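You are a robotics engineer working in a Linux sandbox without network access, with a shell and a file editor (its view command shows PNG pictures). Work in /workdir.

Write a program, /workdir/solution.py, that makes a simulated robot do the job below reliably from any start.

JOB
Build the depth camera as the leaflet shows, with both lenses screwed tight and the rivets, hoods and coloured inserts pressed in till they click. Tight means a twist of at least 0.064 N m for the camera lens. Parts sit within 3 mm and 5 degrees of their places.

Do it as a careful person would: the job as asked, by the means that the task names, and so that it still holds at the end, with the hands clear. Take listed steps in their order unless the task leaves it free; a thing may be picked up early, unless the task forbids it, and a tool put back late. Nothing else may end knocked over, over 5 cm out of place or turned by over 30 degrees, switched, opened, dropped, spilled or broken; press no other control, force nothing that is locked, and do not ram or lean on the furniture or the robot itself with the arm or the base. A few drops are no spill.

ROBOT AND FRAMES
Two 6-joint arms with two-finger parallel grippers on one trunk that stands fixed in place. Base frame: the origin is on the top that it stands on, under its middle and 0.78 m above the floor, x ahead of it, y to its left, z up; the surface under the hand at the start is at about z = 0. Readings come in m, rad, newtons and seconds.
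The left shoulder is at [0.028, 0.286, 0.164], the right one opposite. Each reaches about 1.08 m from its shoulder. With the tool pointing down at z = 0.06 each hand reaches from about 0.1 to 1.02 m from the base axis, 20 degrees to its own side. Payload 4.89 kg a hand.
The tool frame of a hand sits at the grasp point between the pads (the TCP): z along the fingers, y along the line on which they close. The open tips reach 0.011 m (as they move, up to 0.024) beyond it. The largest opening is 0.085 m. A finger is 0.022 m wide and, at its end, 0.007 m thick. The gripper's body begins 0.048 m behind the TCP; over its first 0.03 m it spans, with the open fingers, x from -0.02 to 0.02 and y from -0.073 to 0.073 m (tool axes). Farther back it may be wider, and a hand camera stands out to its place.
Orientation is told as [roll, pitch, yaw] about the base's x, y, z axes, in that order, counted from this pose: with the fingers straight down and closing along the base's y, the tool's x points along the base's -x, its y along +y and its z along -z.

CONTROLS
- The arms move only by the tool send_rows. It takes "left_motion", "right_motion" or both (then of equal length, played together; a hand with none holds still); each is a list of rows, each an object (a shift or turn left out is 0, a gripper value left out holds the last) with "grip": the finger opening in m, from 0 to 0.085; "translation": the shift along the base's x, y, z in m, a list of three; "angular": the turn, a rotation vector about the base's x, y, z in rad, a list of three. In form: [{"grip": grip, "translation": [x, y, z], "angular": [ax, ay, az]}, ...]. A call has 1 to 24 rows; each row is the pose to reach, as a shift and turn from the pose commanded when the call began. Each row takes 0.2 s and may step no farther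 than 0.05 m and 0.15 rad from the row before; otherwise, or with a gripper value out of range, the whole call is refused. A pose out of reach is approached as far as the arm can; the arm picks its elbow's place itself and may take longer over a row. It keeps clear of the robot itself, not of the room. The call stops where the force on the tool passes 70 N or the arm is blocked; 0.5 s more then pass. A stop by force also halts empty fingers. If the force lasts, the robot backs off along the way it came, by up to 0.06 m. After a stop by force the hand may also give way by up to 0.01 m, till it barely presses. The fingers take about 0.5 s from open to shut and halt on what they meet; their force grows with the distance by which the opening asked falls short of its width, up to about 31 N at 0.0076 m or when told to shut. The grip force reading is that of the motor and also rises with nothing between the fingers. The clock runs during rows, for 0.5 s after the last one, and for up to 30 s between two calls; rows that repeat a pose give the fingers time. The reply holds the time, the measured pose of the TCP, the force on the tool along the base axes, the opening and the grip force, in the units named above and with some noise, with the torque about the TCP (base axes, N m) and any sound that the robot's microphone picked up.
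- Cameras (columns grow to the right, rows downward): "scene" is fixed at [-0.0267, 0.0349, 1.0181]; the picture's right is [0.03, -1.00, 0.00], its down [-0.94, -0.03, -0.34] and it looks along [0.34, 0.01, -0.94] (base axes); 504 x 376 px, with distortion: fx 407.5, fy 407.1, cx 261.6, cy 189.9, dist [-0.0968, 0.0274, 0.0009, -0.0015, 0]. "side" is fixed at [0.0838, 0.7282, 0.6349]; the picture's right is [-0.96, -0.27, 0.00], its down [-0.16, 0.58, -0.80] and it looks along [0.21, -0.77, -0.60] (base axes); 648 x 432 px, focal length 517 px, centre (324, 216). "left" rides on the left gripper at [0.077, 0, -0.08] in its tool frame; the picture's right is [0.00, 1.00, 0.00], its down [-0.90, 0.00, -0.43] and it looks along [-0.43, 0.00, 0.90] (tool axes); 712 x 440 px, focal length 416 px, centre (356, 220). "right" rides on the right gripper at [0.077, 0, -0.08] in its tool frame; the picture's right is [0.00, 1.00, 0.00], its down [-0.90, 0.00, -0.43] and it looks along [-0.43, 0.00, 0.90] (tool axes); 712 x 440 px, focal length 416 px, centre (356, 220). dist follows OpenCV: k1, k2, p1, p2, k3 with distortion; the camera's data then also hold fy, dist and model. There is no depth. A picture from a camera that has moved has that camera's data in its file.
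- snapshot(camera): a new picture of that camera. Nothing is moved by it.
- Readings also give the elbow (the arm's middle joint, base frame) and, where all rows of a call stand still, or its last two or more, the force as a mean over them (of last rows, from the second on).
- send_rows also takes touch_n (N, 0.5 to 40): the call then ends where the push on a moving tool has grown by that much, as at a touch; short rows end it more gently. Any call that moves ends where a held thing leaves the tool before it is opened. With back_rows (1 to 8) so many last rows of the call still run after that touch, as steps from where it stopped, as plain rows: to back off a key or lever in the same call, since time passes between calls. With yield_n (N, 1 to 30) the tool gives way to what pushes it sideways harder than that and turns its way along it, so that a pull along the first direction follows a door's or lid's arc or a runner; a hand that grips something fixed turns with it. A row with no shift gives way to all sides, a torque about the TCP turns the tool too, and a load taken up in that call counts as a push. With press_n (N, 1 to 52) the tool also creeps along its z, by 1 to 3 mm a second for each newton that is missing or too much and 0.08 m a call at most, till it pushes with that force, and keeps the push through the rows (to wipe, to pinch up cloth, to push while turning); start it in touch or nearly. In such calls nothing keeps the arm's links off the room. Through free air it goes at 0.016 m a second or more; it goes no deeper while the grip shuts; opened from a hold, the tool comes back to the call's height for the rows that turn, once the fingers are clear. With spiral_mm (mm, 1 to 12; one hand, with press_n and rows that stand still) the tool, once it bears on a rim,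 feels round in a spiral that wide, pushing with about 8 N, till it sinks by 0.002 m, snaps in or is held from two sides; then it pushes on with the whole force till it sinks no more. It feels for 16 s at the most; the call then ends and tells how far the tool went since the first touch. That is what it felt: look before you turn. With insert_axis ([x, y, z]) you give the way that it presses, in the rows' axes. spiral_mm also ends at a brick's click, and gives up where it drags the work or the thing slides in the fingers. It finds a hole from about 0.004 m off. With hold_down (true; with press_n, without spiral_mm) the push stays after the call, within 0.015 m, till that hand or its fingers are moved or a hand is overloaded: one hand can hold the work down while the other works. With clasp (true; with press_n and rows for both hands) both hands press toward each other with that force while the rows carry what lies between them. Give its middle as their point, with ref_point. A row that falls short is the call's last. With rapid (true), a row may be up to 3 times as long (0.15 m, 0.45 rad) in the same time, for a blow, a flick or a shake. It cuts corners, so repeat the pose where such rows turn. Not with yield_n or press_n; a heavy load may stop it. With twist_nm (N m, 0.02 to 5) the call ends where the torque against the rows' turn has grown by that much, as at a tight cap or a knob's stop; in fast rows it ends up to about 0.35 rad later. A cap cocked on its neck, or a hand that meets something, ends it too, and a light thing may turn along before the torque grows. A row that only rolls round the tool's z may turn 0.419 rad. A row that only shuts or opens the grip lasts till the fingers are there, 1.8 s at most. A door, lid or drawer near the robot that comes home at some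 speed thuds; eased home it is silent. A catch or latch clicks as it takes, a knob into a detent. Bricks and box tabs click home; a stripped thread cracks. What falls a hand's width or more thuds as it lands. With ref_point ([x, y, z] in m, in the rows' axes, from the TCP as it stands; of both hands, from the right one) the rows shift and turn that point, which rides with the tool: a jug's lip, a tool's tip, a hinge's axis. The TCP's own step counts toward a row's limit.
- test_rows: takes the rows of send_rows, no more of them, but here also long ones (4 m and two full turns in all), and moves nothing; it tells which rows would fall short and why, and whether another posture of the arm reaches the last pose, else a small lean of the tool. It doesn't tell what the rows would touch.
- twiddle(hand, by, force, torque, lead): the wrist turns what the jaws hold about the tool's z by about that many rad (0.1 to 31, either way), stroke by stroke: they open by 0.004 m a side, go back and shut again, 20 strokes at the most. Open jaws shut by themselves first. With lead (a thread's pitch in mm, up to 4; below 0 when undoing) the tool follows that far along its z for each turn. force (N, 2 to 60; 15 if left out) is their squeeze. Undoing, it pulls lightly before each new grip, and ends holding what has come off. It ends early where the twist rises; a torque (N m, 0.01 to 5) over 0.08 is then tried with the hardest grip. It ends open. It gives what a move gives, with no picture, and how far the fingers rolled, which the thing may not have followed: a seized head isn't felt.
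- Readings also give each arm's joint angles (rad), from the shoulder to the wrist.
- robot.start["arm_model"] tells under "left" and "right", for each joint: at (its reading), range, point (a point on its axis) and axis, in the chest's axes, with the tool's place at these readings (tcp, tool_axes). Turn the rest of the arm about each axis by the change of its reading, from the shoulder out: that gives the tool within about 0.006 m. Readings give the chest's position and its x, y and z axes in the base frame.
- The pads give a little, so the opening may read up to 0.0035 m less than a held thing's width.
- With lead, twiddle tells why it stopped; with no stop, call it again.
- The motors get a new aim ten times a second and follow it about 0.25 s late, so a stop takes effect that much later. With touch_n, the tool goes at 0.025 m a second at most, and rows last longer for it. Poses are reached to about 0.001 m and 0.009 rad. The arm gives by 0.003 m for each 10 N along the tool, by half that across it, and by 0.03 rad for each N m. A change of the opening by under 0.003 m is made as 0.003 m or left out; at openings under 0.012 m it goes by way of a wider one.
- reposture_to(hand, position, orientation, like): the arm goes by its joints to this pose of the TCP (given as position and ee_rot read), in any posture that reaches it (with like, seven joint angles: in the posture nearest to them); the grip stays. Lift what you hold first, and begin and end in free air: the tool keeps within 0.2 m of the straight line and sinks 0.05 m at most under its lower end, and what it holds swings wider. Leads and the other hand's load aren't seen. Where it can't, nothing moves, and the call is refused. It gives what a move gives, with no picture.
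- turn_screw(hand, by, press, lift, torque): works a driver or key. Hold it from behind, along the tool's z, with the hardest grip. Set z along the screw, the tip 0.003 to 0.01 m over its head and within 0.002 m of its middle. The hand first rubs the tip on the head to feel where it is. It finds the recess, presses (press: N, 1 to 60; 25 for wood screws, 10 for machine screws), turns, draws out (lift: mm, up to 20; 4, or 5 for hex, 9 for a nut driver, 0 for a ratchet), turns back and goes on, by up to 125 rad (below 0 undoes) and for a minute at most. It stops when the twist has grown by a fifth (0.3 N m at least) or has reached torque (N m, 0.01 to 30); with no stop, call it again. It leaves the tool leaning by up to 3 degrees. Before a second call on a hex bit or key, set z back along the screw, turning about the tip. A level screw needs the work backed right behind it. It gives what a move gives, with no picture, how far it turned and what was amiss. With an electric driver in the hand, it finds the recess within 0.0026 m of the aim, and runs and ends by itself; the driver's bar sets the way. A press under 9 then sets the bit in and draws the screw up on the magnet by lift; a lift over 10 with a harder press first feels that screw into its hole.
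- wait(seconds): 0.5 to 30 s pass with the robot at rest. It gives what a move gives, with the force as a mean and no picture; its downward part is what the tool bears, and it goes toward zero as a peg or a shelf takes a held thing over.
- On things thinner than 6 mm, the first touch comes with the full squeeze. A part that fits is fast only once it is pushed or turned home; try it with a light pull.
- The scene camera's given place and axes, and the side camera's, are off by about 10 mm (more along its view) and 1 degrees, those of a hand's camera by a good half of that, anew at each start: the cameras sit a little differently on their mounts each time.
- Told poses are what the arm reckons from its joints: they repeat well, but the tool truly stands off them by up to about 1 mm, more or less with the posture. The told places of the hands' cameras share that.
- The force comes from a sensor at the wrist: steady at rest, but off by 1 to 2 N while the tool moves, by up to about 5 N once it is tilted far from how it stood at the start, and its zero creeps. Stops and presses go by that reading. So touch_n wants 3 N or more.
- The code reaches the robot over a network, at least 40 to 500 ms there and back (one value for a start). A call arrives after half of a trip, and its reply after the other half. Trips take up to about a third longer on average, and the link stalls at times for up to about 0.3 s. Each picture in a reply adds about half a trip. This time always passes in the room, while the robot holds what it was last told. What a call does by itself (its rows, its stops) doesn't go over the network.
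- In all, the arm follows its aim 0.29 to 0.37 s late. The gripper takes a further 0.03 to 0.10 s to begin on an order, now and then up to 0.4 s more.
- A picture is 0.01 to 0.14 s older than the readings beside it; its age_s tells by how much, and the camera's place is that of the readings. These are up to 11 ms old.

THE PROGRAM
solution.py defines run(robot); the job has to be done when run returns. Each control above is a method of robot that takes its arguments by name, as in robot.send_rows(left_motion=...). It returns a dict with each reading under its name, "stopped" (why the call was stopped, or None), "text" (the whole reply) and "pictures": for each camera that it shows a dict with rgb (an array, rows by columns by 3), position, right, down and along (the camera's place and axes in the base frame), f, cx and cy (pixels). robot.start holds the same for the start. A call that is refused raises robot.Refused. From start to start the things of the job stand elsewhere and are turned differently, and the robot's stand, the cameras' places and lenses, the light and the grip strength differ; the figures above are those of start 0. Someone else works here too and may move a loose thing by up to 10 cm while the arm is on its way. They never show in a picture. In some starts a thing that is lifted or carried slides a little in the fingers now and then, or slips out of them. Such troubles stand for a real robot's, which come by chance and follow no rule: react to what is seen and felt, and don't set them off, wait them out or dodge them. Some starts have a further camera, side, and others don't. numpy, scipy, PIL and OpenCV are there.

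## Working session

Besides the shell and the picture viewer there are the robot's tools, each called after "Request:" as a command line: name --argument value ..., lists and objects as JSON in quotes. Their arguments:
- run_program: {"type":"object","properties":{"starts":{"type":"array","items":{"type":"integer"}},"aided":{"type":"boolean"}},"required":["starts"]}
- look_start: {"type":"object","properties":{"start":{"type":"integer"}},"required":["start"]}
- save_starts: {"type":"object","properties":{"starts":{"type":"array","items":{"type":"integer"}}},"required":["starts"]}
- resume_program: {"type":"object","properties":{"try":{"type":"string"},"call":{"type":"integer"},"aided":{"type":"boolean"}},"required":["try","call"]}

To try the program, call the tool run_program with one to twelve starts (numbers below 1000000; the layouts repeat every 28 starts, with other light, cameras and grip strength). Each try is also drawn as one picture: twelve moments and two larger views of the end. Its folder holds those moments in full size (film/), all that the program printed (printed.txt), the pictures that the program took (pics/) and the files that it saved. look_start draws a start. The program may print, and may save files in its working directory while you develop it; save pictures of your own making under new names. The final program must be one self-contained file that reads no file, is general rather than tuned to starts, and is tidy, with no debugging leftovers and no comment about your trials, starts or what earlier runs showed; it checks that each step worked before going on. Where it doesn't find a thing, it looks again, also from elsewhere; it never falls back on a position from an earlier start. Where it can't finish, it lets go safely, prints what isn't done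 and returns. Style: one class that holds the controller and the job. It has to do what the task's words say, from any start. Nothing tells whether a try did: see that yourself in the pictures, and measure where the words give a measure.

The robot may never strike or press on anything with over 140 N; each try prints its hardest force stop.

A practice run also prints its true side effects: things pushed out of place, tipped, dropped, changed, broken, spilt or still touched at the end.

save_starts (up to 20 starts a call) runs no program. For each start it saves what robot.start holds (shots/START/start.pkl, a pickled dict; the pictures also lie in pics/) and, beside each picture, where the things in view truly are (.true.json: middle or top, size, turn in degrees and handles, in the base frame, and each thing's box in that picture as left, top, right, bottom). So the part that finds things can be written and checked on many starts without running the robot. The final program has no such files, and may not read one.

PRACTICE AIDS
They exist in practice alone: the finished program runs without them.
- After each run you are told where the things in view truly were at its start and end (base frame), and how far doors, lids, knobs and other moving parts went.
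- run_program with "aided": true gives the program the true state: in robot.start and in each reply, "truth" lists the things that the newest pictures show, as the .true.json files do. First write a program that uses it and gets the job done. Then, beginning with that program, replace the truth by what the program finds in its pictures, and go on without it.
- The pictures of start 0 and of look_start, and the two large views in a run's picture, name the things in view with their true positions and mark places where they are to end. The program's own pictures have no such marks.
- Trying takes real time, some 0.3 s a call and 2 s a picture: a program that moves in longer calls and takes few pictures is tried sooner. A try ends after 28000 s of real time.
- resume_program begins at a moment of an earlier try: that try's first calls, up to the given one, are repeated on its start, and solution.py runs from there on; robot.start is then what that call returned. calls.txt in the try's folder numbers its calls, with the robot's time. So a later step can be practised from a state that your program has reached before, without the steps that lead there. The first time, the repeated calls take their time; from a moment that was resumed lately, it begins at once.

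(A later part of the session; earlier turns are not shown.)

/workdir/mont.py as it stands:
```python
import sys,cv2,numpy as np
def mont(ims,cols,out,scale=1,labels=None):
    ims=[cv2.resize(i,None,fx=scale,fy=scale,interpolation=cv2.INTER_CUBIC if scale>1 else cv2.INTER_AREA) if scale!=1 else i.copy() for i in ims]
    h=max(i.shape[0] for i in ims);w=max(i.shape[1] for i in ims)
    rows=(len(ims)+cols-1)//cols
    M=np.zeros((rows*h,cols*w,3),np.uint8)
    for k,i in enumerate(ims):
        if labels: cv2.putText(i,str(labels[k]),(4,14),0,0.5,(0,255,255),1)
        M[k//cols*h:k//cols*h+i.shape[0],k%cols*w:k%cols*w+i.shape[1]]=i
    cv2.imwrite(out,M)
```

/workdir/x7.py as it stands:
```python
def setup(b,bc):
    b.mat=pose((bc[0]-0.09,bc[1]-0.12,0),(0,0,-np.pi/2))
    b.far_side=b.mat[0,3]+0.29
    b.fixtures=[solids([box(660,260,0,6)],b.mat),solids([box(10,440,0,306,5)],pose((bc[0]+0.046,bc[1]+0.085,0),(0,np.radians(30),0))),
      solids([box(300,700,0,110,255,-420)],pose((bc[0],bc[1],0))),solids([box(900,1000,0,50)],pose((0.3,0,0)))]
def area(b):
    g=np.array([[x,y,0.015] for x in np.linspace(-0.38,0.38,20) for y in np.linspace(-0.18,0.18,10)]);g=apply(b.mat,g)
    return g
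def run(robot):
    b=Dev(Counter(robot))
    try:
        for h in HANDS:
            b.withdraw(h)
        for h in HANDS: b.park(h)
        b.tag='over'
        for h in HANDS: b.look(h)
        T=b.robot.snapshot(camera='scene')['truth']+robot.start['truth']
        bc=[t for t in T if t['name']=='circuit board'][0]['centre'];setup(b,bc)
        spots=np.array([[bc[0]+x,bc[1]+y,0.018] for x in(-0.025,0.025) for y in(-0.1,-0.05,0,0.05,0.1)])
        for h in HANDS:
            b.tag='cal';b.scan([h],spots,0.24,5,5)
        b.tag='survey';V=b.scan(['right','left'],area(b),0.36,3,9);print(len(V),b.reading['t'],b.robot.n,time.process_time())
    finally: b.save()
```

View /workdir/view/a.png

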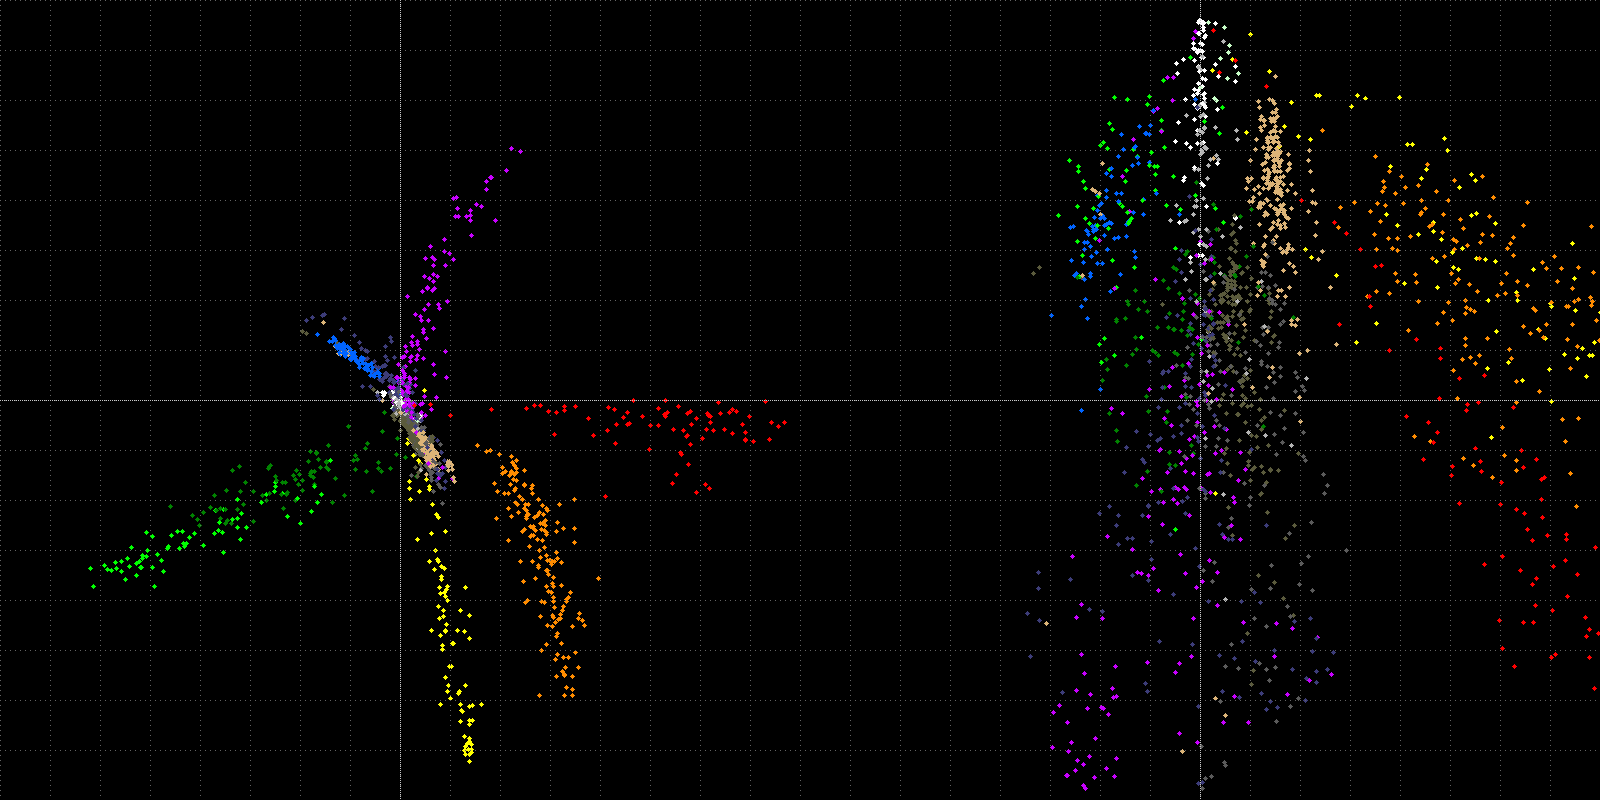

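```bash
cd /workdir && ls && wc -l src/*.py xbase.py dev.py x7.py && cat src/a_geometry.py src/b_arm.py
```

```text
an_probe.py
build.py
cal0.py
cal1.py
cal_004.npy
cal_004b.npy
dev.py
geo.py
kin0.py
m1.py
mont.py
mounts.pkl
pics
runs
shots
solution.py
src
start0
t.py
truthtab.py
view
x2.py
x3.py
x4.py
x5.py
x6.py
x7.py
xbase.py
xlib.py
  156 src/a_geometry.py
  139 src/b_arm.py
  148 src/c_vision.py
   77 src/d_parts.py
   38 src/e_find.py
  342 src/m_class.py
  117 xbase.py
   61 dev.py
   23 x7.py
 1101 total
"""Builds the depth camera of the leaflet with two arms and their hand cameras.

Poses are 4 x 4 matrices in the base frame. Every part has its origin in the middle of its
underside and its z axis upward, as it sits in the finished camera.
"""
import itertools
import re
from types import SimpleNamespace as Record

import cv2
import numpy as np
from scipy.spatial.transform import Rotation

MM = 0.001
UP = np.array([0.0, 0.0, 1.0])
HANDS = ("left", "right")


# ---------------------------------------------------------------- poses and solids

def pose(shift=(0, 0, 0), turn=(0, 0, 0)):
    """The pose with this origin, turned by this rotation vector."""
    out = np.eye(4)
    out[:3, :3] = cv2.Rodrigues(np.array(turn, float))[0]
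    out[:3, 3] = shift
    return out


def frame(origin, x, z):
    """The pose with this origin and z axis whose x axis lies nearest to x."""
    z = unit(z)
    x = unit(x - np.dot(x, z) * z)
    out = np.eye(4)
    out[:3] = np.column_stack([x, np.cross(z, x), z, origin])
    return out


def unit(v):
    return v / (np.linalg.norm(v, axis=-1, keepdims=True) + 1e-12)


def inverse(at):
    return np.linalg.inv(at)


def apply(at, points):
    return np.asarray(points) @ at[:3, :3].T + at[:3, 3]


def shifted(at, shift):
    return pose(shift) @ at


def turn_between(a, b):
    return Rotation.from_matrix(b[:3, :3] @ a[:3, :3].T).as_rotvec()


def angle_between(a, b):
    return np.arccos(np.clip(np.dot(unit(a), unit(b)), -1, 1))


def blend(a, b, share):
    """The pose this share of the straight way from a to b."""
    out = pose(turn=share * turn_between(a, b)) @ a
    out[:3, 3] = a[:3, 3] + share * (b[:3, 3] - a[:3, 3])
    return out


def heading(angle):
    return np.array([np.cos(angle), np.sin(angle), 0.0])


def box(length, width, bottom, top, x=0.0, y=0.0):
    """A block, in millimetres; without height it is an outline drawn on a face."""
    return np.array([x, y, (bottom + top) / 2, length / 2, width / 2, (top - bottom) / 2, 0]) * MM


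def disc(diameter, bottom, top, x=0.0, y=0.0):
    """An upright cylinder, in millimetres; without height it is a circle drawn on a face."""
    return box(diameter, diameter, bottom, top, x, y) + [0, 0, 0, 0, 0, 0, 1]


def solids(pieces, at):
    """The pieces that have a height, placed at a pose: rows of centre, half size, roundness, axes."""
    pieces = np.array([piece for piece in pieces if piece[5] > 0])
    axes = np.tile(at[:3, :3].ravel(), (len(pieces), 1))
    return np.hstack([apply(at, pieces[:, :3]), pieces[:, 3:], axes])


def joined(groups):
    return np.vstack([np.zeros((0, 16)), *groups])


def in_solid_axes(bodies, vectors, origin=1.0):
    """Points (or, with origin 0, directions) in the axes of each solid: shape (point, solid, 3)."""
    axes = bodies[:, 7:].reshape(-1, 3, 3)
    turned = (vectors @ axes.transpose(1, 0, 2).reshape(3, -1)).reshape(len(vectors), -1, 3)
    return turned - origin * np.einsum("mi,mij->mj", bodies[:, :3], axes)


def distances(bodies, points):
    """Signed distance of each point from each solid."""
    local = np.abs(in_solid_axes(bodies, points))
    is_round = bodies[:, 6] > 0
    a = np.where(is_round, np.hypot(local[..., 0], local[..., 1]), local[..., 0]) - bodies[:, 3]
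    b = np.where(is_round, -1.0, local[..., 1] - bodies[:, 4])
    c = local[..., 2] - bodies[:, 5]
    outside = np.sqrt(np.maximum(a, 0) ** 2 + np.maximum(b, 0) ** 2 + np.maximum(c, 0) ** 2)
    return outside + np.minimum(np.maximum(np.maximum(a, b), c), 0)


def hidden(bodies, points, eye):
    """Tells for each point whether a solid stands between it and the eye."""
    if not len(bodies) or not len(points):
        return np.zeros(len(points), bool)
    start = in_solid_axes(bodies, points)
    ray = in_solid_axes(bodies, eye - points, 0.0) + 1e-12
    half = np.maximum(bodies[:, 3:6] - 0.12 * MM, 0.05 * MM)
    middle, spread = -start / ray, np.abs(half / ray)
    enter, leave = (middle - spread).max(2), (middle + spread).min(2)
    flat = (ray[..., :2] ** 2).sum(2)
    nearest = -(start[..., :2] * ray[..., :2]).sum(2) / flat
    chord = nearest ** 2 - ((start[..., :2] ** 2).sum(2) - half[:, 0] ** 2) / flat
    chord = np.where(bodies[:, 6] > 0, np.sqrt(np.maximum(chord, 0)), np.inf)
    enter, leave = np.maximum(enter, nearest - chord), np.minimum(leave, nearest + chord)
    return ((enter < leave) & (leave > 0) & (enter < 0.95)).any(1)


def shape(pieces, spacing=1.5, **facts):
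    """A part's model: its pieces, points along their edges, and what else is known of it."""
    points, tangents, owners = [], [], []

    def add(owner, along, tangent):
        points.append(along)
        tangents.append(np.broadcast_to(tangent, along.shape))
        owners.append(np.full(len(along), owner))

    for owner, piece in enumerate(pieces):
        centre, half = piece[:3], piece[3:6]
        if piece[6]:
            count = max(10, int(2 * np.pi * half[0] / (spacing * MM)))
            rim = np.array([heading(a) for a in np.arange(count) * 2 * np.pi / count])
            for level in {-half[2], half[2]}:
                add(owner, centre + rim * half[0] + level * UP, np.cross(UP, rim))
            continue
        for axis, direction in enumerate(np.eye(3)):
            count = int(2 * half[axis] / (spacing * MM) - 0.5)
            steps = (np.arange(count) - (count - 1) / 2) * spacing * MM
            for corner in {tuple(half * signs * (1 - direction)) for signs in itertools.product((-1, 1), repeat=3)}:
                add(owner, centre + corner + steps[:, None] * direction, direction)
    table = np.array(pieces)
    low, high = (table[:, :3] - table[:, 3:6]).min(0), (table[:, :3] + table[:, 3:6]).max(0)
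    return Record(pieces=pieces, points=np.vstack(points), tangents=np.vstack(tangents),
                  owners=np.concatenate(owners), spacing=spacing * MM, height=high[2], size=high - low,
                  middle=(low + high) / 2, radius=np.linalg.norm(high - low) / 2, **facts)


# ---------------------------------------------------------------- the arms

SHOULDER = np.array([0.06, -0.42, 0.164])       # of the right arm; the left one is its mirror image
UPPER_ARM, FOREARM, WRIST_SIDE, WRIST_OUT, WRIST_TO_TCP = 0.425, 0.392, 0.134, 0.1, 0.242
JOINT_LOW = np.array([-2.9, -1.6, 0.2, -1.05, 0.3, -2.98])
JOINT_HIGH = np.array([2.9, 1.9, 2.74, 4.65, 2.84, 2.98])
PARKED = np.array([0.1, -0.45, 1.05, 0.6, np.pi / 2, 0.1])
MIRROR = {"right": np.array([1.0, 1, 1]), "left": np.array([1.0, -1, 1])}
CAMERA_MOUNT = frame((0.077, 0, -0.08), np.array([0.0, 1, 0]), np.array([-0.43, 0, 0.9028]))
POINTING_DOWN = pose(turn=(0, np.pi, 0))
PAD_HALF_WIDTH = 0.011
TRUNK = joined([solids([disc(104, 0, 45), box(190, 64, 45, 118, -18)], pose()),
                solids([disc(44, 0, 900)], pose((0.022, 0, 0.1), (0, -0.2, 0)))])


def tool_down(place, yaw=0.0, lean=0.0):
    """The tool at a place, pointing down; lean turns it about the line on which the fingers close."""
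    return pose(place, yaw * UP) @ pose(turn=(0, lean, 0)) @ POINTING_DOWN


def tip_reach(opening):
    """How far the fingertips reach beyond the TCP."""
    return np.sqrt(0.0572 ** 2 - (opening / 2 - 0.0055) ** 2) - 0.0327


def joints_for(hand, tools):
    """Joint angles for tool poses, with the elbow up; NaN where there are none within the limits."""
    tools = np.reshape(tools, (-1, 4, 4))
    x, z, place = (tools[:, :3, k] * MIRROR[hand] for k in (0, 2, 3))
    wrist = place - WRIST_TO_TCP * z - SHOULDER
    with np.errstate(invalid="ignore"):
        swing = np.arctan2(wrist[:, 1], wrist[:, 0]) - np.arcsin(WRIST_SIDE / np.hypot(wrist[:, 0], wrist[:, 1]))
        ahead = np.column_stack([np.cos(swing), np.sin(swing), 0 * swing])
        side = np.cross(UP, ahead)
        out = unit(np.cross(z, side))
        wrist = wrist - WRIST_OUT * out
        far, high = (wrist * ahead).sum(1), wrist[:, 2]
        elbow = np.arccos((far ** 2 + high ** 2 - UPPER_ARM ** 2 - FOREARM ** 2) / (2 * UPPER_ARM * FOREARM))
        lift = np.arctan2(far, high) - np.arctan2(FOREARM * np.sin(elbow), UPPER_ARM + FOREARM * np.cos(elbow))
        joints = np.column_stack([swing, lift, elbow, lift + elbow + np.arctan2(out[:, 2], (out * ahead).sum(1)),
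                                  np.arccos((z * side).sum(1)),
                                  np.arctan2((x * np.cross(out, z)).sum(1), -(x * out).sum(1))])
        joints[~((joints > JOINT_LOW) & (joints < JOINT_HIGH)).all(1)] = np.nan
    return joints


def arm_links(hand, joints):
    """The tool poses at these joint angles, and the links as (start, end, radius, number of balls)."""
    swing, lift, elbow, nod, sway, roll = np.reshape(joints, (-1, 6)).T[..., None]
    ahead = np.hstack([np.cos(swing), np.sin(swing), 0 * swing])
    side = np.cross(UP, ahead)
    out = np.cos(lift + elbow - nod) * ahead - np.sin(lift + elbow - nod) * UP
    z = np.sin(sway) * np.cross(side, out) + np.cos(sway) * side
    x = np.sin(roll) * np.cross(out, z) - np.cos(roll) * out
    shoulder = SHOULDER + 0 * side
    bend = shoulder + UPPER_ARM * (np.sin(lift) * ahead + np.cos(lift) * UP)
    wrist = bend + FOREARM * (np.sin(lift + elbow) * ahead + np.cos(lift + elbow) * UP)
    palm = wrist + WRIST_SIDE * side + WRIST_OUT * out
    links = [(shoulder - 0.15 * UP, shoulder + 0.02 * UP, 0.066, 5),
             (shoulder + 0.05 * side, shoulder + 0.158 * side, 0.06, 4),
             (shoulder + 0.138 * side, bend + 0.138 * side, 0.052, 12),
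             (bend + 0.027 * side, bend + 0.147 * side, 0.056, 4),
             (bend + 0.007 * side, wrist + 0.007 * side, 0.04, 13),
             (wrist - 0.013 * side, wrist + 0.127 * side, 0.042, 5),
             (wrist + WRIST_SIDE * side, palm, 0.042, 4),
             (palm - 0.02 * z, palm + 0.11 * z, 0.042, 5)]
    flip = MIRROR[hand]
    tools = np.tile(np.eye(4), (len(z), 1, 1))
    tools[:, :3] = np.stack([x * flip, np.cross(z * flip, x * flip), z * flip, (palm + WRIST_TO_TCP * z) * flip], 2)
    return tools, [(start * flip, end * flip, radius, count) for start, end, radius, count in links]


def gripper_balls(opening):
    """Balls (x, y, z, radius) in the tool's axes that fill out the gripper and its camera."""
    tip, half = tip_reach(opening) / MM, opening / 2 / MM
    finger = [(x, half + y, tip, 0) for x in (-11, -4, 4, 11) for y in (0, 7)]
    finger += [(x, half + 6, tip - back, 6) for x in (-5.5, 5.5) for back in (9, 20, 32)]
    finger += [(0, half + 14, tip - 53, 17), (0, 49 + half / 4, -63, 18), (0, 45 + half / 4, -82, 18), (0, 22, -74, 27)]
    body = [(0, 0, -112, 40), (80, 0, -98, 25), (52, 0, -116, 12), (-42, 0, -102, 27)]
    return np.array(finger + [(x, -y, z, r) for x, y, z, r in finger] + body) * MM


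def gripper_solids(tool, opening):
    tip, half = tip_reach(opening) / MM, opening / 2 / MM
    pieces = [box(40, 84, -103, -48), disc(76, -260, -103), box(34, 36, -115, -82, 80), box(20, 40, -121, -83, -47)]
    for side in (-1, 1):
        pieces += [box(22, 7, tip - 38, tip, 0, side * (half + 3.5)), box(16, 6, tip - 40, tip - 6, 0, side * (half + 10)),
                   box(34, 30, -60, tip - 40, 0, side * (half + 17)), box(32, 36, -92, -40, 0, side * (49 + half / 4))]
    return solids(pieces, tool)


def arm_solids(hand, joints, opening):
    tools, links = arm_links(hand, joints)
    rods = [solids([disc(2 * radius / MM, -20, np.linalg.norm(end - start) / MM + 20)], frame(start[0], np.ones(3), (end - start)[0]))
            for start, end, radius, _ in links[:-1]]
    return joined([*rods, gripper_solids(tools[0], opening)])


def arm_balls(hand, joints, gripper):
    """The centres, radii and link numbers of balls that fill out the arm and its gripper."""
    tools, links = arm_links(hand, joints)
    centres = [start[:, None] + np.linspace(0, 1, count)[:, None] * (end - start)[:, None]
               for start, end, _, count in links]
    centres.append(gripper[:, :3] @ tools[:, :3, :3].transpose(0, 2, 1) + tools[:, None, :3, 3])
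    counts = [link[3] for link in links]
    radii = np.concatenate([np.repeat([link[2] for link in links], counts), gripper[:, 3]])
    return np.concatenate(centres, 1), radii, np.repeat(np.arange(9), counts + [len(gripper)])


def ball_gaps(centres, radii, other_centres, other_radii):
    """The narrowest gap between two sets of balls, for each posture."""
    squares = ((centres ** 2).sum(-1)[..., None] + (other_centres ** 2).sum(-1)[..., None, :]
               - 2 * centres @ np.swapaxes(other_centres, -1, -2))
    return (np.sqrt(np.maximum(squares, 0)) - radii[:, None] - other_radii).min((-1, -2))


def straight(start, end, step=0.04, turn_step=0.12):
    """Poses on the straight way from start to end."""
    count = int(max(np.linalg.norm(end[:3, 3] - start[:3, 3]) / step,
                    np.linalg.norm(turn_between(start, end)) / turn_step)) + 1
    return [blend(start, end, (k + 1) / count) for k in range(count)]


def sweep(hand, start, end, step=0.04, turn_step=0.12):
    """Tool poses on the way from one posture to another along which all joints turn evenly."""
    shares = np.linspace(0, 1, 41)
    tools = arm_links(hand, start + shares[:, None] * (end - start))[0]
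    turns = (Rotation.from_matrix(tools[1:, :3, :3]) * Rotation.from_matrix(tools[:-1, :3, :3]).inv()).magnitude()
    effort = np.maximum(np.linalg.norm(np.diff(tools[:, :3, 3], axis=0), axis=1) / step, turns / turn_step)
    effort = np.concatenate([[0], np.cumsum(np.maximum(effort, np.abs(end - start).max() / 40 / 0.16) + 1e-9)])
    shares = np.interp(np.linspace(0, effort[-1], int(effort[-1]) + 2)[1:], effort, shares)
    return list(arm_links(hand, start + shares[:, None] * (end - start))[0])


def aiming(tool, point, distance):
    """The tool shifted so that its camera looks at a point from this distance."""
    camera = tool @ CAMERA_MOUNT
    return shifted(tool, point - distance * camera[:3, 2] - camera[:3, 3])
```

```bash
cd /workdir && cat src/c_vision.py src/d_parts.py src/e_find.py
```

```text
# ---------------------------------------------------------------- pictures

FREE = (0.02, 0.02, 0.02, 0.3, 0.3, 0.3)             # slack of a fit: shifts in m, turns in rad
LEVEL = (0.02, 0.02, 0.0003, 0.0003, 0.0003, 0.3)


def make_view(picture, hand):
    """A picture prepared for edge search, with the camera pose that the robot tells."""
    rgb = picture["rgb"]
    told = frame(picture["position"], np.array(picture["right"]), np.array(picture["along"]))
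    tone = cv2.GaussianBlur(np.log(rgb.astype(np.float32) + 25), (0, 0), 0.8)
    slope = np.linalg.norm(np.diff(tone[::4], axis=1), axis=2)
    return Record(hand=hand, rgb=rgb, tone=tone, told=told, camera=told, focal=picture["f"],
                  centre=np.array([picture["cx"], picture["cy"]]) - 0.5, blockers=joined([]),
                  grain=max(0.012, 2.5 * np.median(slope)), edge_maps={})


def project(view, points):
    local = (np.asarray(points) - view.camera[:3, 3]) @ view.camera[:3, :3]
    return local[..., :2] / np.maximum(local[..., 2:], 1e-3) * view.focal + view.centre


def rays(view, pixels):
    flat = (np.asarray(pixels, float) - view.centre) / view.focal
    return np.concatenate([flat, np.ones_like(flat[..., :1])], -1) @ view.camera[:3, :3].T


def on_level(view, pixels, height):
    """Where the rays through these pixels meet a level plane."""
    ray, eye = rays(view, pixels), view.camera[:3, 3]
    return eye + ray * ((height - eye[2]) / np.minimum(ray[..., 2:], -1e-3))


def inside(view, pixels, border=3):
    rows, columns = view.rgb.shape[:2]
    return ((pixels >= border) & (pixels < [columns - border, rows - border])).all(-1)


def sample(image, pixels):
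    """The image at a two-dimensional array of pixel positions."""
    return cv2.remap(image, pixels.astype(np.float32), None, cv2.INTER_LINEAR, borderMode=cv2.BORDER_REPLICATE)


def outline(model, at, view, others=None):
    """The model's edge points that a view shows (in the part's axes), their pixels and normals."""
    eye = view.camera[:3, 3]
    local_eye = apply(inverse(at), eye)
    points, tangents, owners = [model.points], [model.tangents], [model.owners]
    for owner, piece in enumerate(model.pieces):
        toward = (local_eye - piece[:3]) * [1, 1, 0]
        far = np.linalg.norm(toward)
        if piece[6] and piece[5] > MM and far > 1.5 * piece[3]:
            count = max(2, int(2 * piece[5] / model.spacing))
            levels = ((np.arange(count) + 0.5) / count * 2 - 1)[:, None] * piece[5] * UP
            for side in (-1, 1):
                rim = heading(np.arctan2(toward[1], toward[0]) + side * np.arccos(piece[3] / far))
                points.append(piece[:3] + piece[3] * rim + levels)
                tangents.append(np.tile(UP, (count, 1)))
                owners.append(np.full(count, owner))
    points, tangents, owners = np.vstack(points), np.vstack(tangents), np.concatenate(owners)
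    world = apply(at, points)
    pixels = project(view, world)
    along = project(view, world + tangents @ at[:3, :3].T * 1e-5) - pixels
    lengths = np.linalg.norm(along, axis=1) * 1e5 * np.linalg.norm(world - eye, axis=1) / view.focal
    bodies = joined([view.blockers] + ([] if others is None else [others]))
    if len(bodies):
        line = apply(at, model.middle) + np.linspace(0, 1, 25)[:, None] * (eye - apply(at, model.middle))
        bodies = bodies[distances(bodies, line).min(0) < model.radius + 0.012]
    keep = np.flatnonzero(inside(view, pixels) & (lengths > 0.25))
    keep = keep[~hidden(joined([solids(model.pieces, at), bodies]), world[keep], eye)]
    return Record(points=points[keep], pixels=pixels[keep], normals=unit(along[keep])[:, ::-1] * [1, -1],
                  lengths=np.minimum(lengths[keep], 1), owners=owners[keep])


def edge_peaks(view, pixels, normals, reach):
    """Along each normal: where the picture has edges that run the right way, and how clear they are."""
    steps = np.arange(-reach - 2, reach + 3.0)
    line = pixels[:, None] + steps[:, None] * normals[:, None]
    side = (normals[:, ::-1] * [1, -1])[:, None]
    a, b, c = (sample(view.tone, line + k * side) for k in (-1.2, 0, 1.2))
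    mean = (a + b + c) / 3
    across = np.linalg.norm(mean[:, 2:] - mean[:, :-2], axis=2) / 2
    lengthwise = np.linalg.norm(c - a, axis=2)[:, 2:-2] / 2.4
    before, here, after = across[:, :-2], across[:, 1:-1], across[:, 2:]
    offsets = steps[2:-2] + np.clip((after - before) / (2 * (2 * here - before - after) + 1e-9), -0.5, 0.5)
    strength = np.maximum(here - 1.2 * lengthwise, 0)
    clear = strength ** 2 / (strength ** 2 + view.grain ** 2) * ((here > before) & (here >= after))
    return offsets, clear * np.minimum(1, 0.25 + 2.5 * here / (here.max(1, keepdims=True) + 1e-9))


def edge_slopes(view, world, normals, pivot):
    """How far edge points move along their normals as they shift, and turn about a pivot."""
    axes = view.camera[:3, :3]
    local = (world - view.camera[:3, 3]) @ axes
    depth = local[:, 2:]
    shift = np.hstack([normals, -(normals * local[:, :2]).sum(1, keepdims=True) / depth]) * view.focal / depth @ axes.T
    return np.hstack([shift, np.cross(world - pivot, shift)])


def match_edges(offsets, clear, moved, blur):
    """The likely distance from each model point to its edge, and the trust in it."""
    gaps = offsets - moved[:, None]
    weights = clear * np.exp(-0.5 * (gaps / blur) ** 2)
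    total = weights.sum(1)
    return (weights * gaps).sum(1) / (total + 1e-9), total / (total + 0.15)


def fit(model, at, views, blurs=(4, 2, 1), others=None, slack=FREE, expected=None, remount=False):
    """Moves a model till its edges lie on those of the views.

    slack is how far the part may be shifted and turned from the expected pose, in that pose's axes.
    With remount, the camera that took all the views is moved on its mount as well.
    The result tells the pose, the share of its edges that were found, and their surplus in mm.
    """
    expected = at if expected is None else expected
    axes = np.eye(12)
    axes[:6, :6] = np.kron(np.eye(2), expected[:3, :3])
    mount_slack = np.repeat((0.01, 0.01) if remount else (1e-7, 1e-7), 3)
    stiffness = axes @ np.diag(1 / np.square([*slack, *mount_slack])) @ axes.T
    for blur in blurs:
        pivot = apply(at, model.middle)
        slopes, peaks, lengths = [], [], []
        for view in views:
            edge = outline(model, at, view, others)
            if len(edge.points):
                world = apply(at, edge.points)
                of_camera = edge_slopes(view, world, edge.normals, view.camera[:3, 3])
                slopes.append(np.hstack([edge_slopes(view, world, edge.normals, pivot),
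                                         -of_camera @ np.kron(np.eye(2), view.camera[:3, :3])]))
                peaks.append(edge_peaks(view, edge.pixels, edge.normals, int(2.5 * blur + 1)))
                lengths.append(edge.lengths)
        if not slopes:
            return Record(at=at, share=0.0, surplus=0.0, seen=0.0)
        slopes, lengths = np.vstack(slopes), np.concatenate(lengths)
        offsets, clear = (np.vstack(column) for column in zip(*peaks))
        off = np.concatenate([pivot - apply(expected, model.middle), turn_between(expected, at), np.zeros(6)])
        step = np.zeros(12)
        for width in blur * np.array([1, 1, 0.85, 0.85, 0.7, 0.7]):
            gaps, trust = match_edges(offsets, clear, slopes @ step, width)
            weighted = slopes.T * trust * lengths / (4 * width ** 2)
            step += np.linalg.solve(weighted @ slopes + stiffness, weighted @ gaps - stiffness @ (off + step))
        at = pose(pivot + step[:3], step[3:6]) @ shifted(at, -pivot)
        for view in views if remount else ():
            view.camera = view.camera @ pose(step[6:9], step[9:])
    hits = (clear * np.exp(-0.5 * (offsets - (slopes @ step)[:, None]) ** 2)).max(1)
    return Record(at=at, share=np.average(hits, weights=lengths), seen=lengths.sum() * model.spacing / MM,
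                  surplus=lengths @ (hits - 0.4) * model.spacing / MM)


# ---------------------------------------------------------------- the parts
# symmetry: in how many turns about its z axis a part looks the same (0: it is round).
# tips: how high above its origin the fingertips stay when they put it in.
# split: below this height one hand holds it when it is handed to the other.
# entry: how far above its seat it first meets the assembly.

def both_ends(make, x):
    return [make(-x), make(x)]


POSTS = shape([disc(13, 21, 42.3, -86), disc(10, 21, 42.3, 86), *both_ends(lambda x: disc(5.3, 42.5, 42.5, x), 86)], 0.7)
BACK = shape([box(199.4, 55.4, 0, 16.7), box(190, 45.8, 16.7, 21), *POSTS.pieces],
             name="camera back", symmetry=1, tips=4, entry=0)
BOARD = shape([box(188, 44, 0, 2.6), *both_ends(lambda x: box(30.8, 30.8, 2.6, 8, x), 52),
               *both_ends(lambda x: box(24.8, 24.8, 8, 8, x), 52), disc(24.8, 2.6, 8, -16), disc(18.8, 8, 8, -16),
               box(26.8, 34.8, 2.6, 8, 16), box(20.8, 28.8, 8, 8, 16), disc(14.8, 2.6, 2.6, -86), disc(11.8, 2.6, 2.6, 86)],
              name="circuit board", symmetry=1, tips=-2.5, entry=22)
COVER = shape([box(200, 56, 0, 30), *both_ends(lambda x: disc(24, 30, 34, x), 52),
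               *both_ends(lambda x: disc(16, 34, 34, x), 52), *both_ends(lambda x: disc(6, 30, 30, x), 86),
               disc(12, 30, 30, -16), disc(8, 30, 30, 16)],
              name="camera cover", symmetry=1, tips=12, entry=26)
SENSOR = shape([box(24, 24, 0.5, 18), box(12, 12, 18, 18)], 1.2,
               name="image sensor", symmetry=4, tips=8, split=7, entry=5)
PROJECTOR = shape([disc(18, 1, 18), disc(7.5, 18, 18)], 1.2,
                  name="dot projector", symmetry=0, tips=8, split=7, entry=5)
SINK = shape([box(20, 28, 0, 17), *(box(1.6, 28, 17, 17, 3.067 * k) for k in range(-3, 4))], 1.6,
             name="heat sink", symmetry=2, tips=8, split=7, entry=5)
RIVET = shape([disc(16, 13, 24.5), disc(5.4, 0, 13)], 1.0, name="push rivet", symmetry=0, tips=15.5, split=11, entry=13)
WINDOW = shape([disc(18, 4, 15.5), disc(11.6, 0, 4)], 1.0,
               name="projector window", symmetry=0, tips=6.5, split=8.5, entry=4)
STATUS = shape([disc(13, 4, 15.5), disc(7.6, 0, 4)], 0.8, name="status lens", symmetry=0, tips=6.5, split=8.5, entry=4)
LENS = shape([disc(27.6, 8, 30), disc(15.6, 0, 8), disc(21, 30, 30)], 1.4,
             name="camera lens", symmetry=0, tips=19, split=17, entry=8)
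HOOD = shape([disc(36, 0, 34), disc(29, 34, 34), disc(29, 0, 0)], name="lens hood", symmetry=0, tips=18, split=16, entry=26)

# The leaflet's steps: each part with its seat (x and z, in mm) in the axes of the camera back.
STEPS = [(BACK, 0, 0), (BOARD, 0, 21), (SENSOR, -52, 24), (SENSOR, 52, 24), (PROJECTOR, -16, 24), (SINK, 16, 24),
         (COVER, 0, 18), (RIVET, -86, 35), (RIVET, 86, 35), (WINDOW, -16, 44), (STATUS, 16, 44),
         (LENS, -52, 44), (LENS, 52, 44), (HOOD, -52, 48), (HOOD, 52, 48)]
MAT_HEIGHT = 0.006
LEAFLET_TOP = 0.265
SIDE_ROOM = 0.72


def turns_of(model, count=24):
    """The turns about its own axis that leave a part looking the same."""
    count = model.symmetry or count
    return [pose(turn=UP * 2 * np.pi * k / count) for k in range(count)]


def grips_from_above(model, tips=None):
    """Grips with which a part can be put in: the tool in the part's axes, the width held, and a cost."""
    long = model.size[0] > 0.1
    grips = []
    for turn in turns_of(model) if model.symmetry in (0, 4) else [pose(), pose(turn=UP * np.pi)]:
        for lean, along in itertools.product((0, -0.2, 0.2, -0.4, 0.4), (0, -0.025, 0.025) if long else (0,)):
            width = model.size[1]
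            corner = np.array([along + np.sign(lean) * 0.005, 0, (tips or model.tips) * MM])
            tool = tool_down(corner, 0, lean) @ pose((np.sign(lean) * PAD_HALF_WIDTH, 0, -tip_reach(width)))
            grips.append(Record(tool=turn @ tool, width=width, cost=8 * abs(lean) + 60 * abs(along)))
    return grips


def grips_from_below(model):
    """Grips on the lower end of a part that leave its upper end free for the other hand."""
    grips = []
    for turn in turns_of(model) if model.symmetry == 0 else turns_of(SENSOR):
        across = 1 if abs(turn[0, 0]) > 0.5 else 0
        width = max(2 * piece[3 + across] for piece in model.pieces if piece[2] - piece[5] < model.split * MM)
        for slant, side, depth in itertools.product((0.55, 0.8, 1.05, 1.3, np.pi / 2), (-1, 1), (0.35, 0.12)):
            radial = -depth * model.size[:2].min() * np.cos(2 * slant)
            tool = pose((side * radial, 0, model.split * MM), (0, side * slant, 0))
            tool = tool @ pose((side * PAD_HALF_WIDTH, 0, -tip_reach(width)))
            grips.append(Record(tool=turn @ tool, width=width, cost=8 * (0.35 - depth)))
    return grips


# ---------------------------------------------------------------- finding things

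def green_patch(view, near):
    """Middle, heading and length of the green patch that the circuit board makes near this pose."""
    red, green, blue = np.moveaxis(view.tone, 2, 0)
    mask = ((green - red > 0.06) & (green - blue > 0.02)).astype(np.uint8)
    area = np.zeros_like(mask)
    corners = apply(near, [[x, y, 0] for x, y in ((-0.12, -0.045), (0.12, -0.045), (0.12, 0.045), (-0.12, 0.045))])
    cv2.fillConvexPoly(area, project(view, corners).astype(np.int32), 1)
    mask = cv2.morphologyEx(cv2.morphologyEx(mask * area, cv2.MORPH_OPEN, np.ones((3, 3))), cv2.MORPH_CLOSE, np.ones((9, 9)))
    contours = cv2.findContours(mask, cv2.RETR_EXTERNAL, cv2.CHAIN_APPROX_NONE)[0]
    if not contours:
        return near[:3, 3], 0.0, 0.0
    rim = on_level(view, max(contours, key=cv2.contourArea)[:, 0], near[2, 3] + 0.002)
    middle, size, degrees = cv2.minAreaRect(rim[:, :2].astype(np.float32))
    return np.array([*middle, rim[0, 2]]), np.radians(degrees + 90 * (size[0] < size[1])), max(size)


def mount_from_board(views, near):
    """Corrects the camera of these views of the circuit board and finds the board."""
    for _ in range(2):
        rows, gaps, turns = [0.05 * np.eye(5)], [0.05 * np.array([0, 0, 0, *near[:2, 3]])], 0
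        for view in views:
            middle, yaw, length = green_patch(view, near)
            if abs(length / BOARD.size[0] - 1) < 0.13:
                ray = middle - view.camera[:3, 3]
                slide = (np.eye(3) - np.outer(ray / ray[2], UP))[:2]
                rows += [np.hstack([-slide @ view.camera[:3, :3], np.eye(2)]), [[*view.camera[2, :3], 0, 0]]]
                gaps += [middle[:2], [-ray[2] * (BOARD.size[0] / length - 1)]]
                turns += np.exp(2j * yaw)
        solution = np.linalg.lstsq(np.vstack(rows), np.concatenate(gaps), rcond=None)[0]
        for view in views:
            view.camera = view.camera @ pose(solution[:3])
    guesses = [pose((*solution[3:], near[2, 3]), (np.angle(turns) / 2 + half) * UP) for half in (0, np.pi)]
    found = [fit(BOARD, at, views, (3, 2), slack=LEVEL) for at in guesses]
    return fit(BOARD, max(found, key=lambda one: one.share).at, views, (3, 3, 2, 1.5, 1, 1), remount=True)
```

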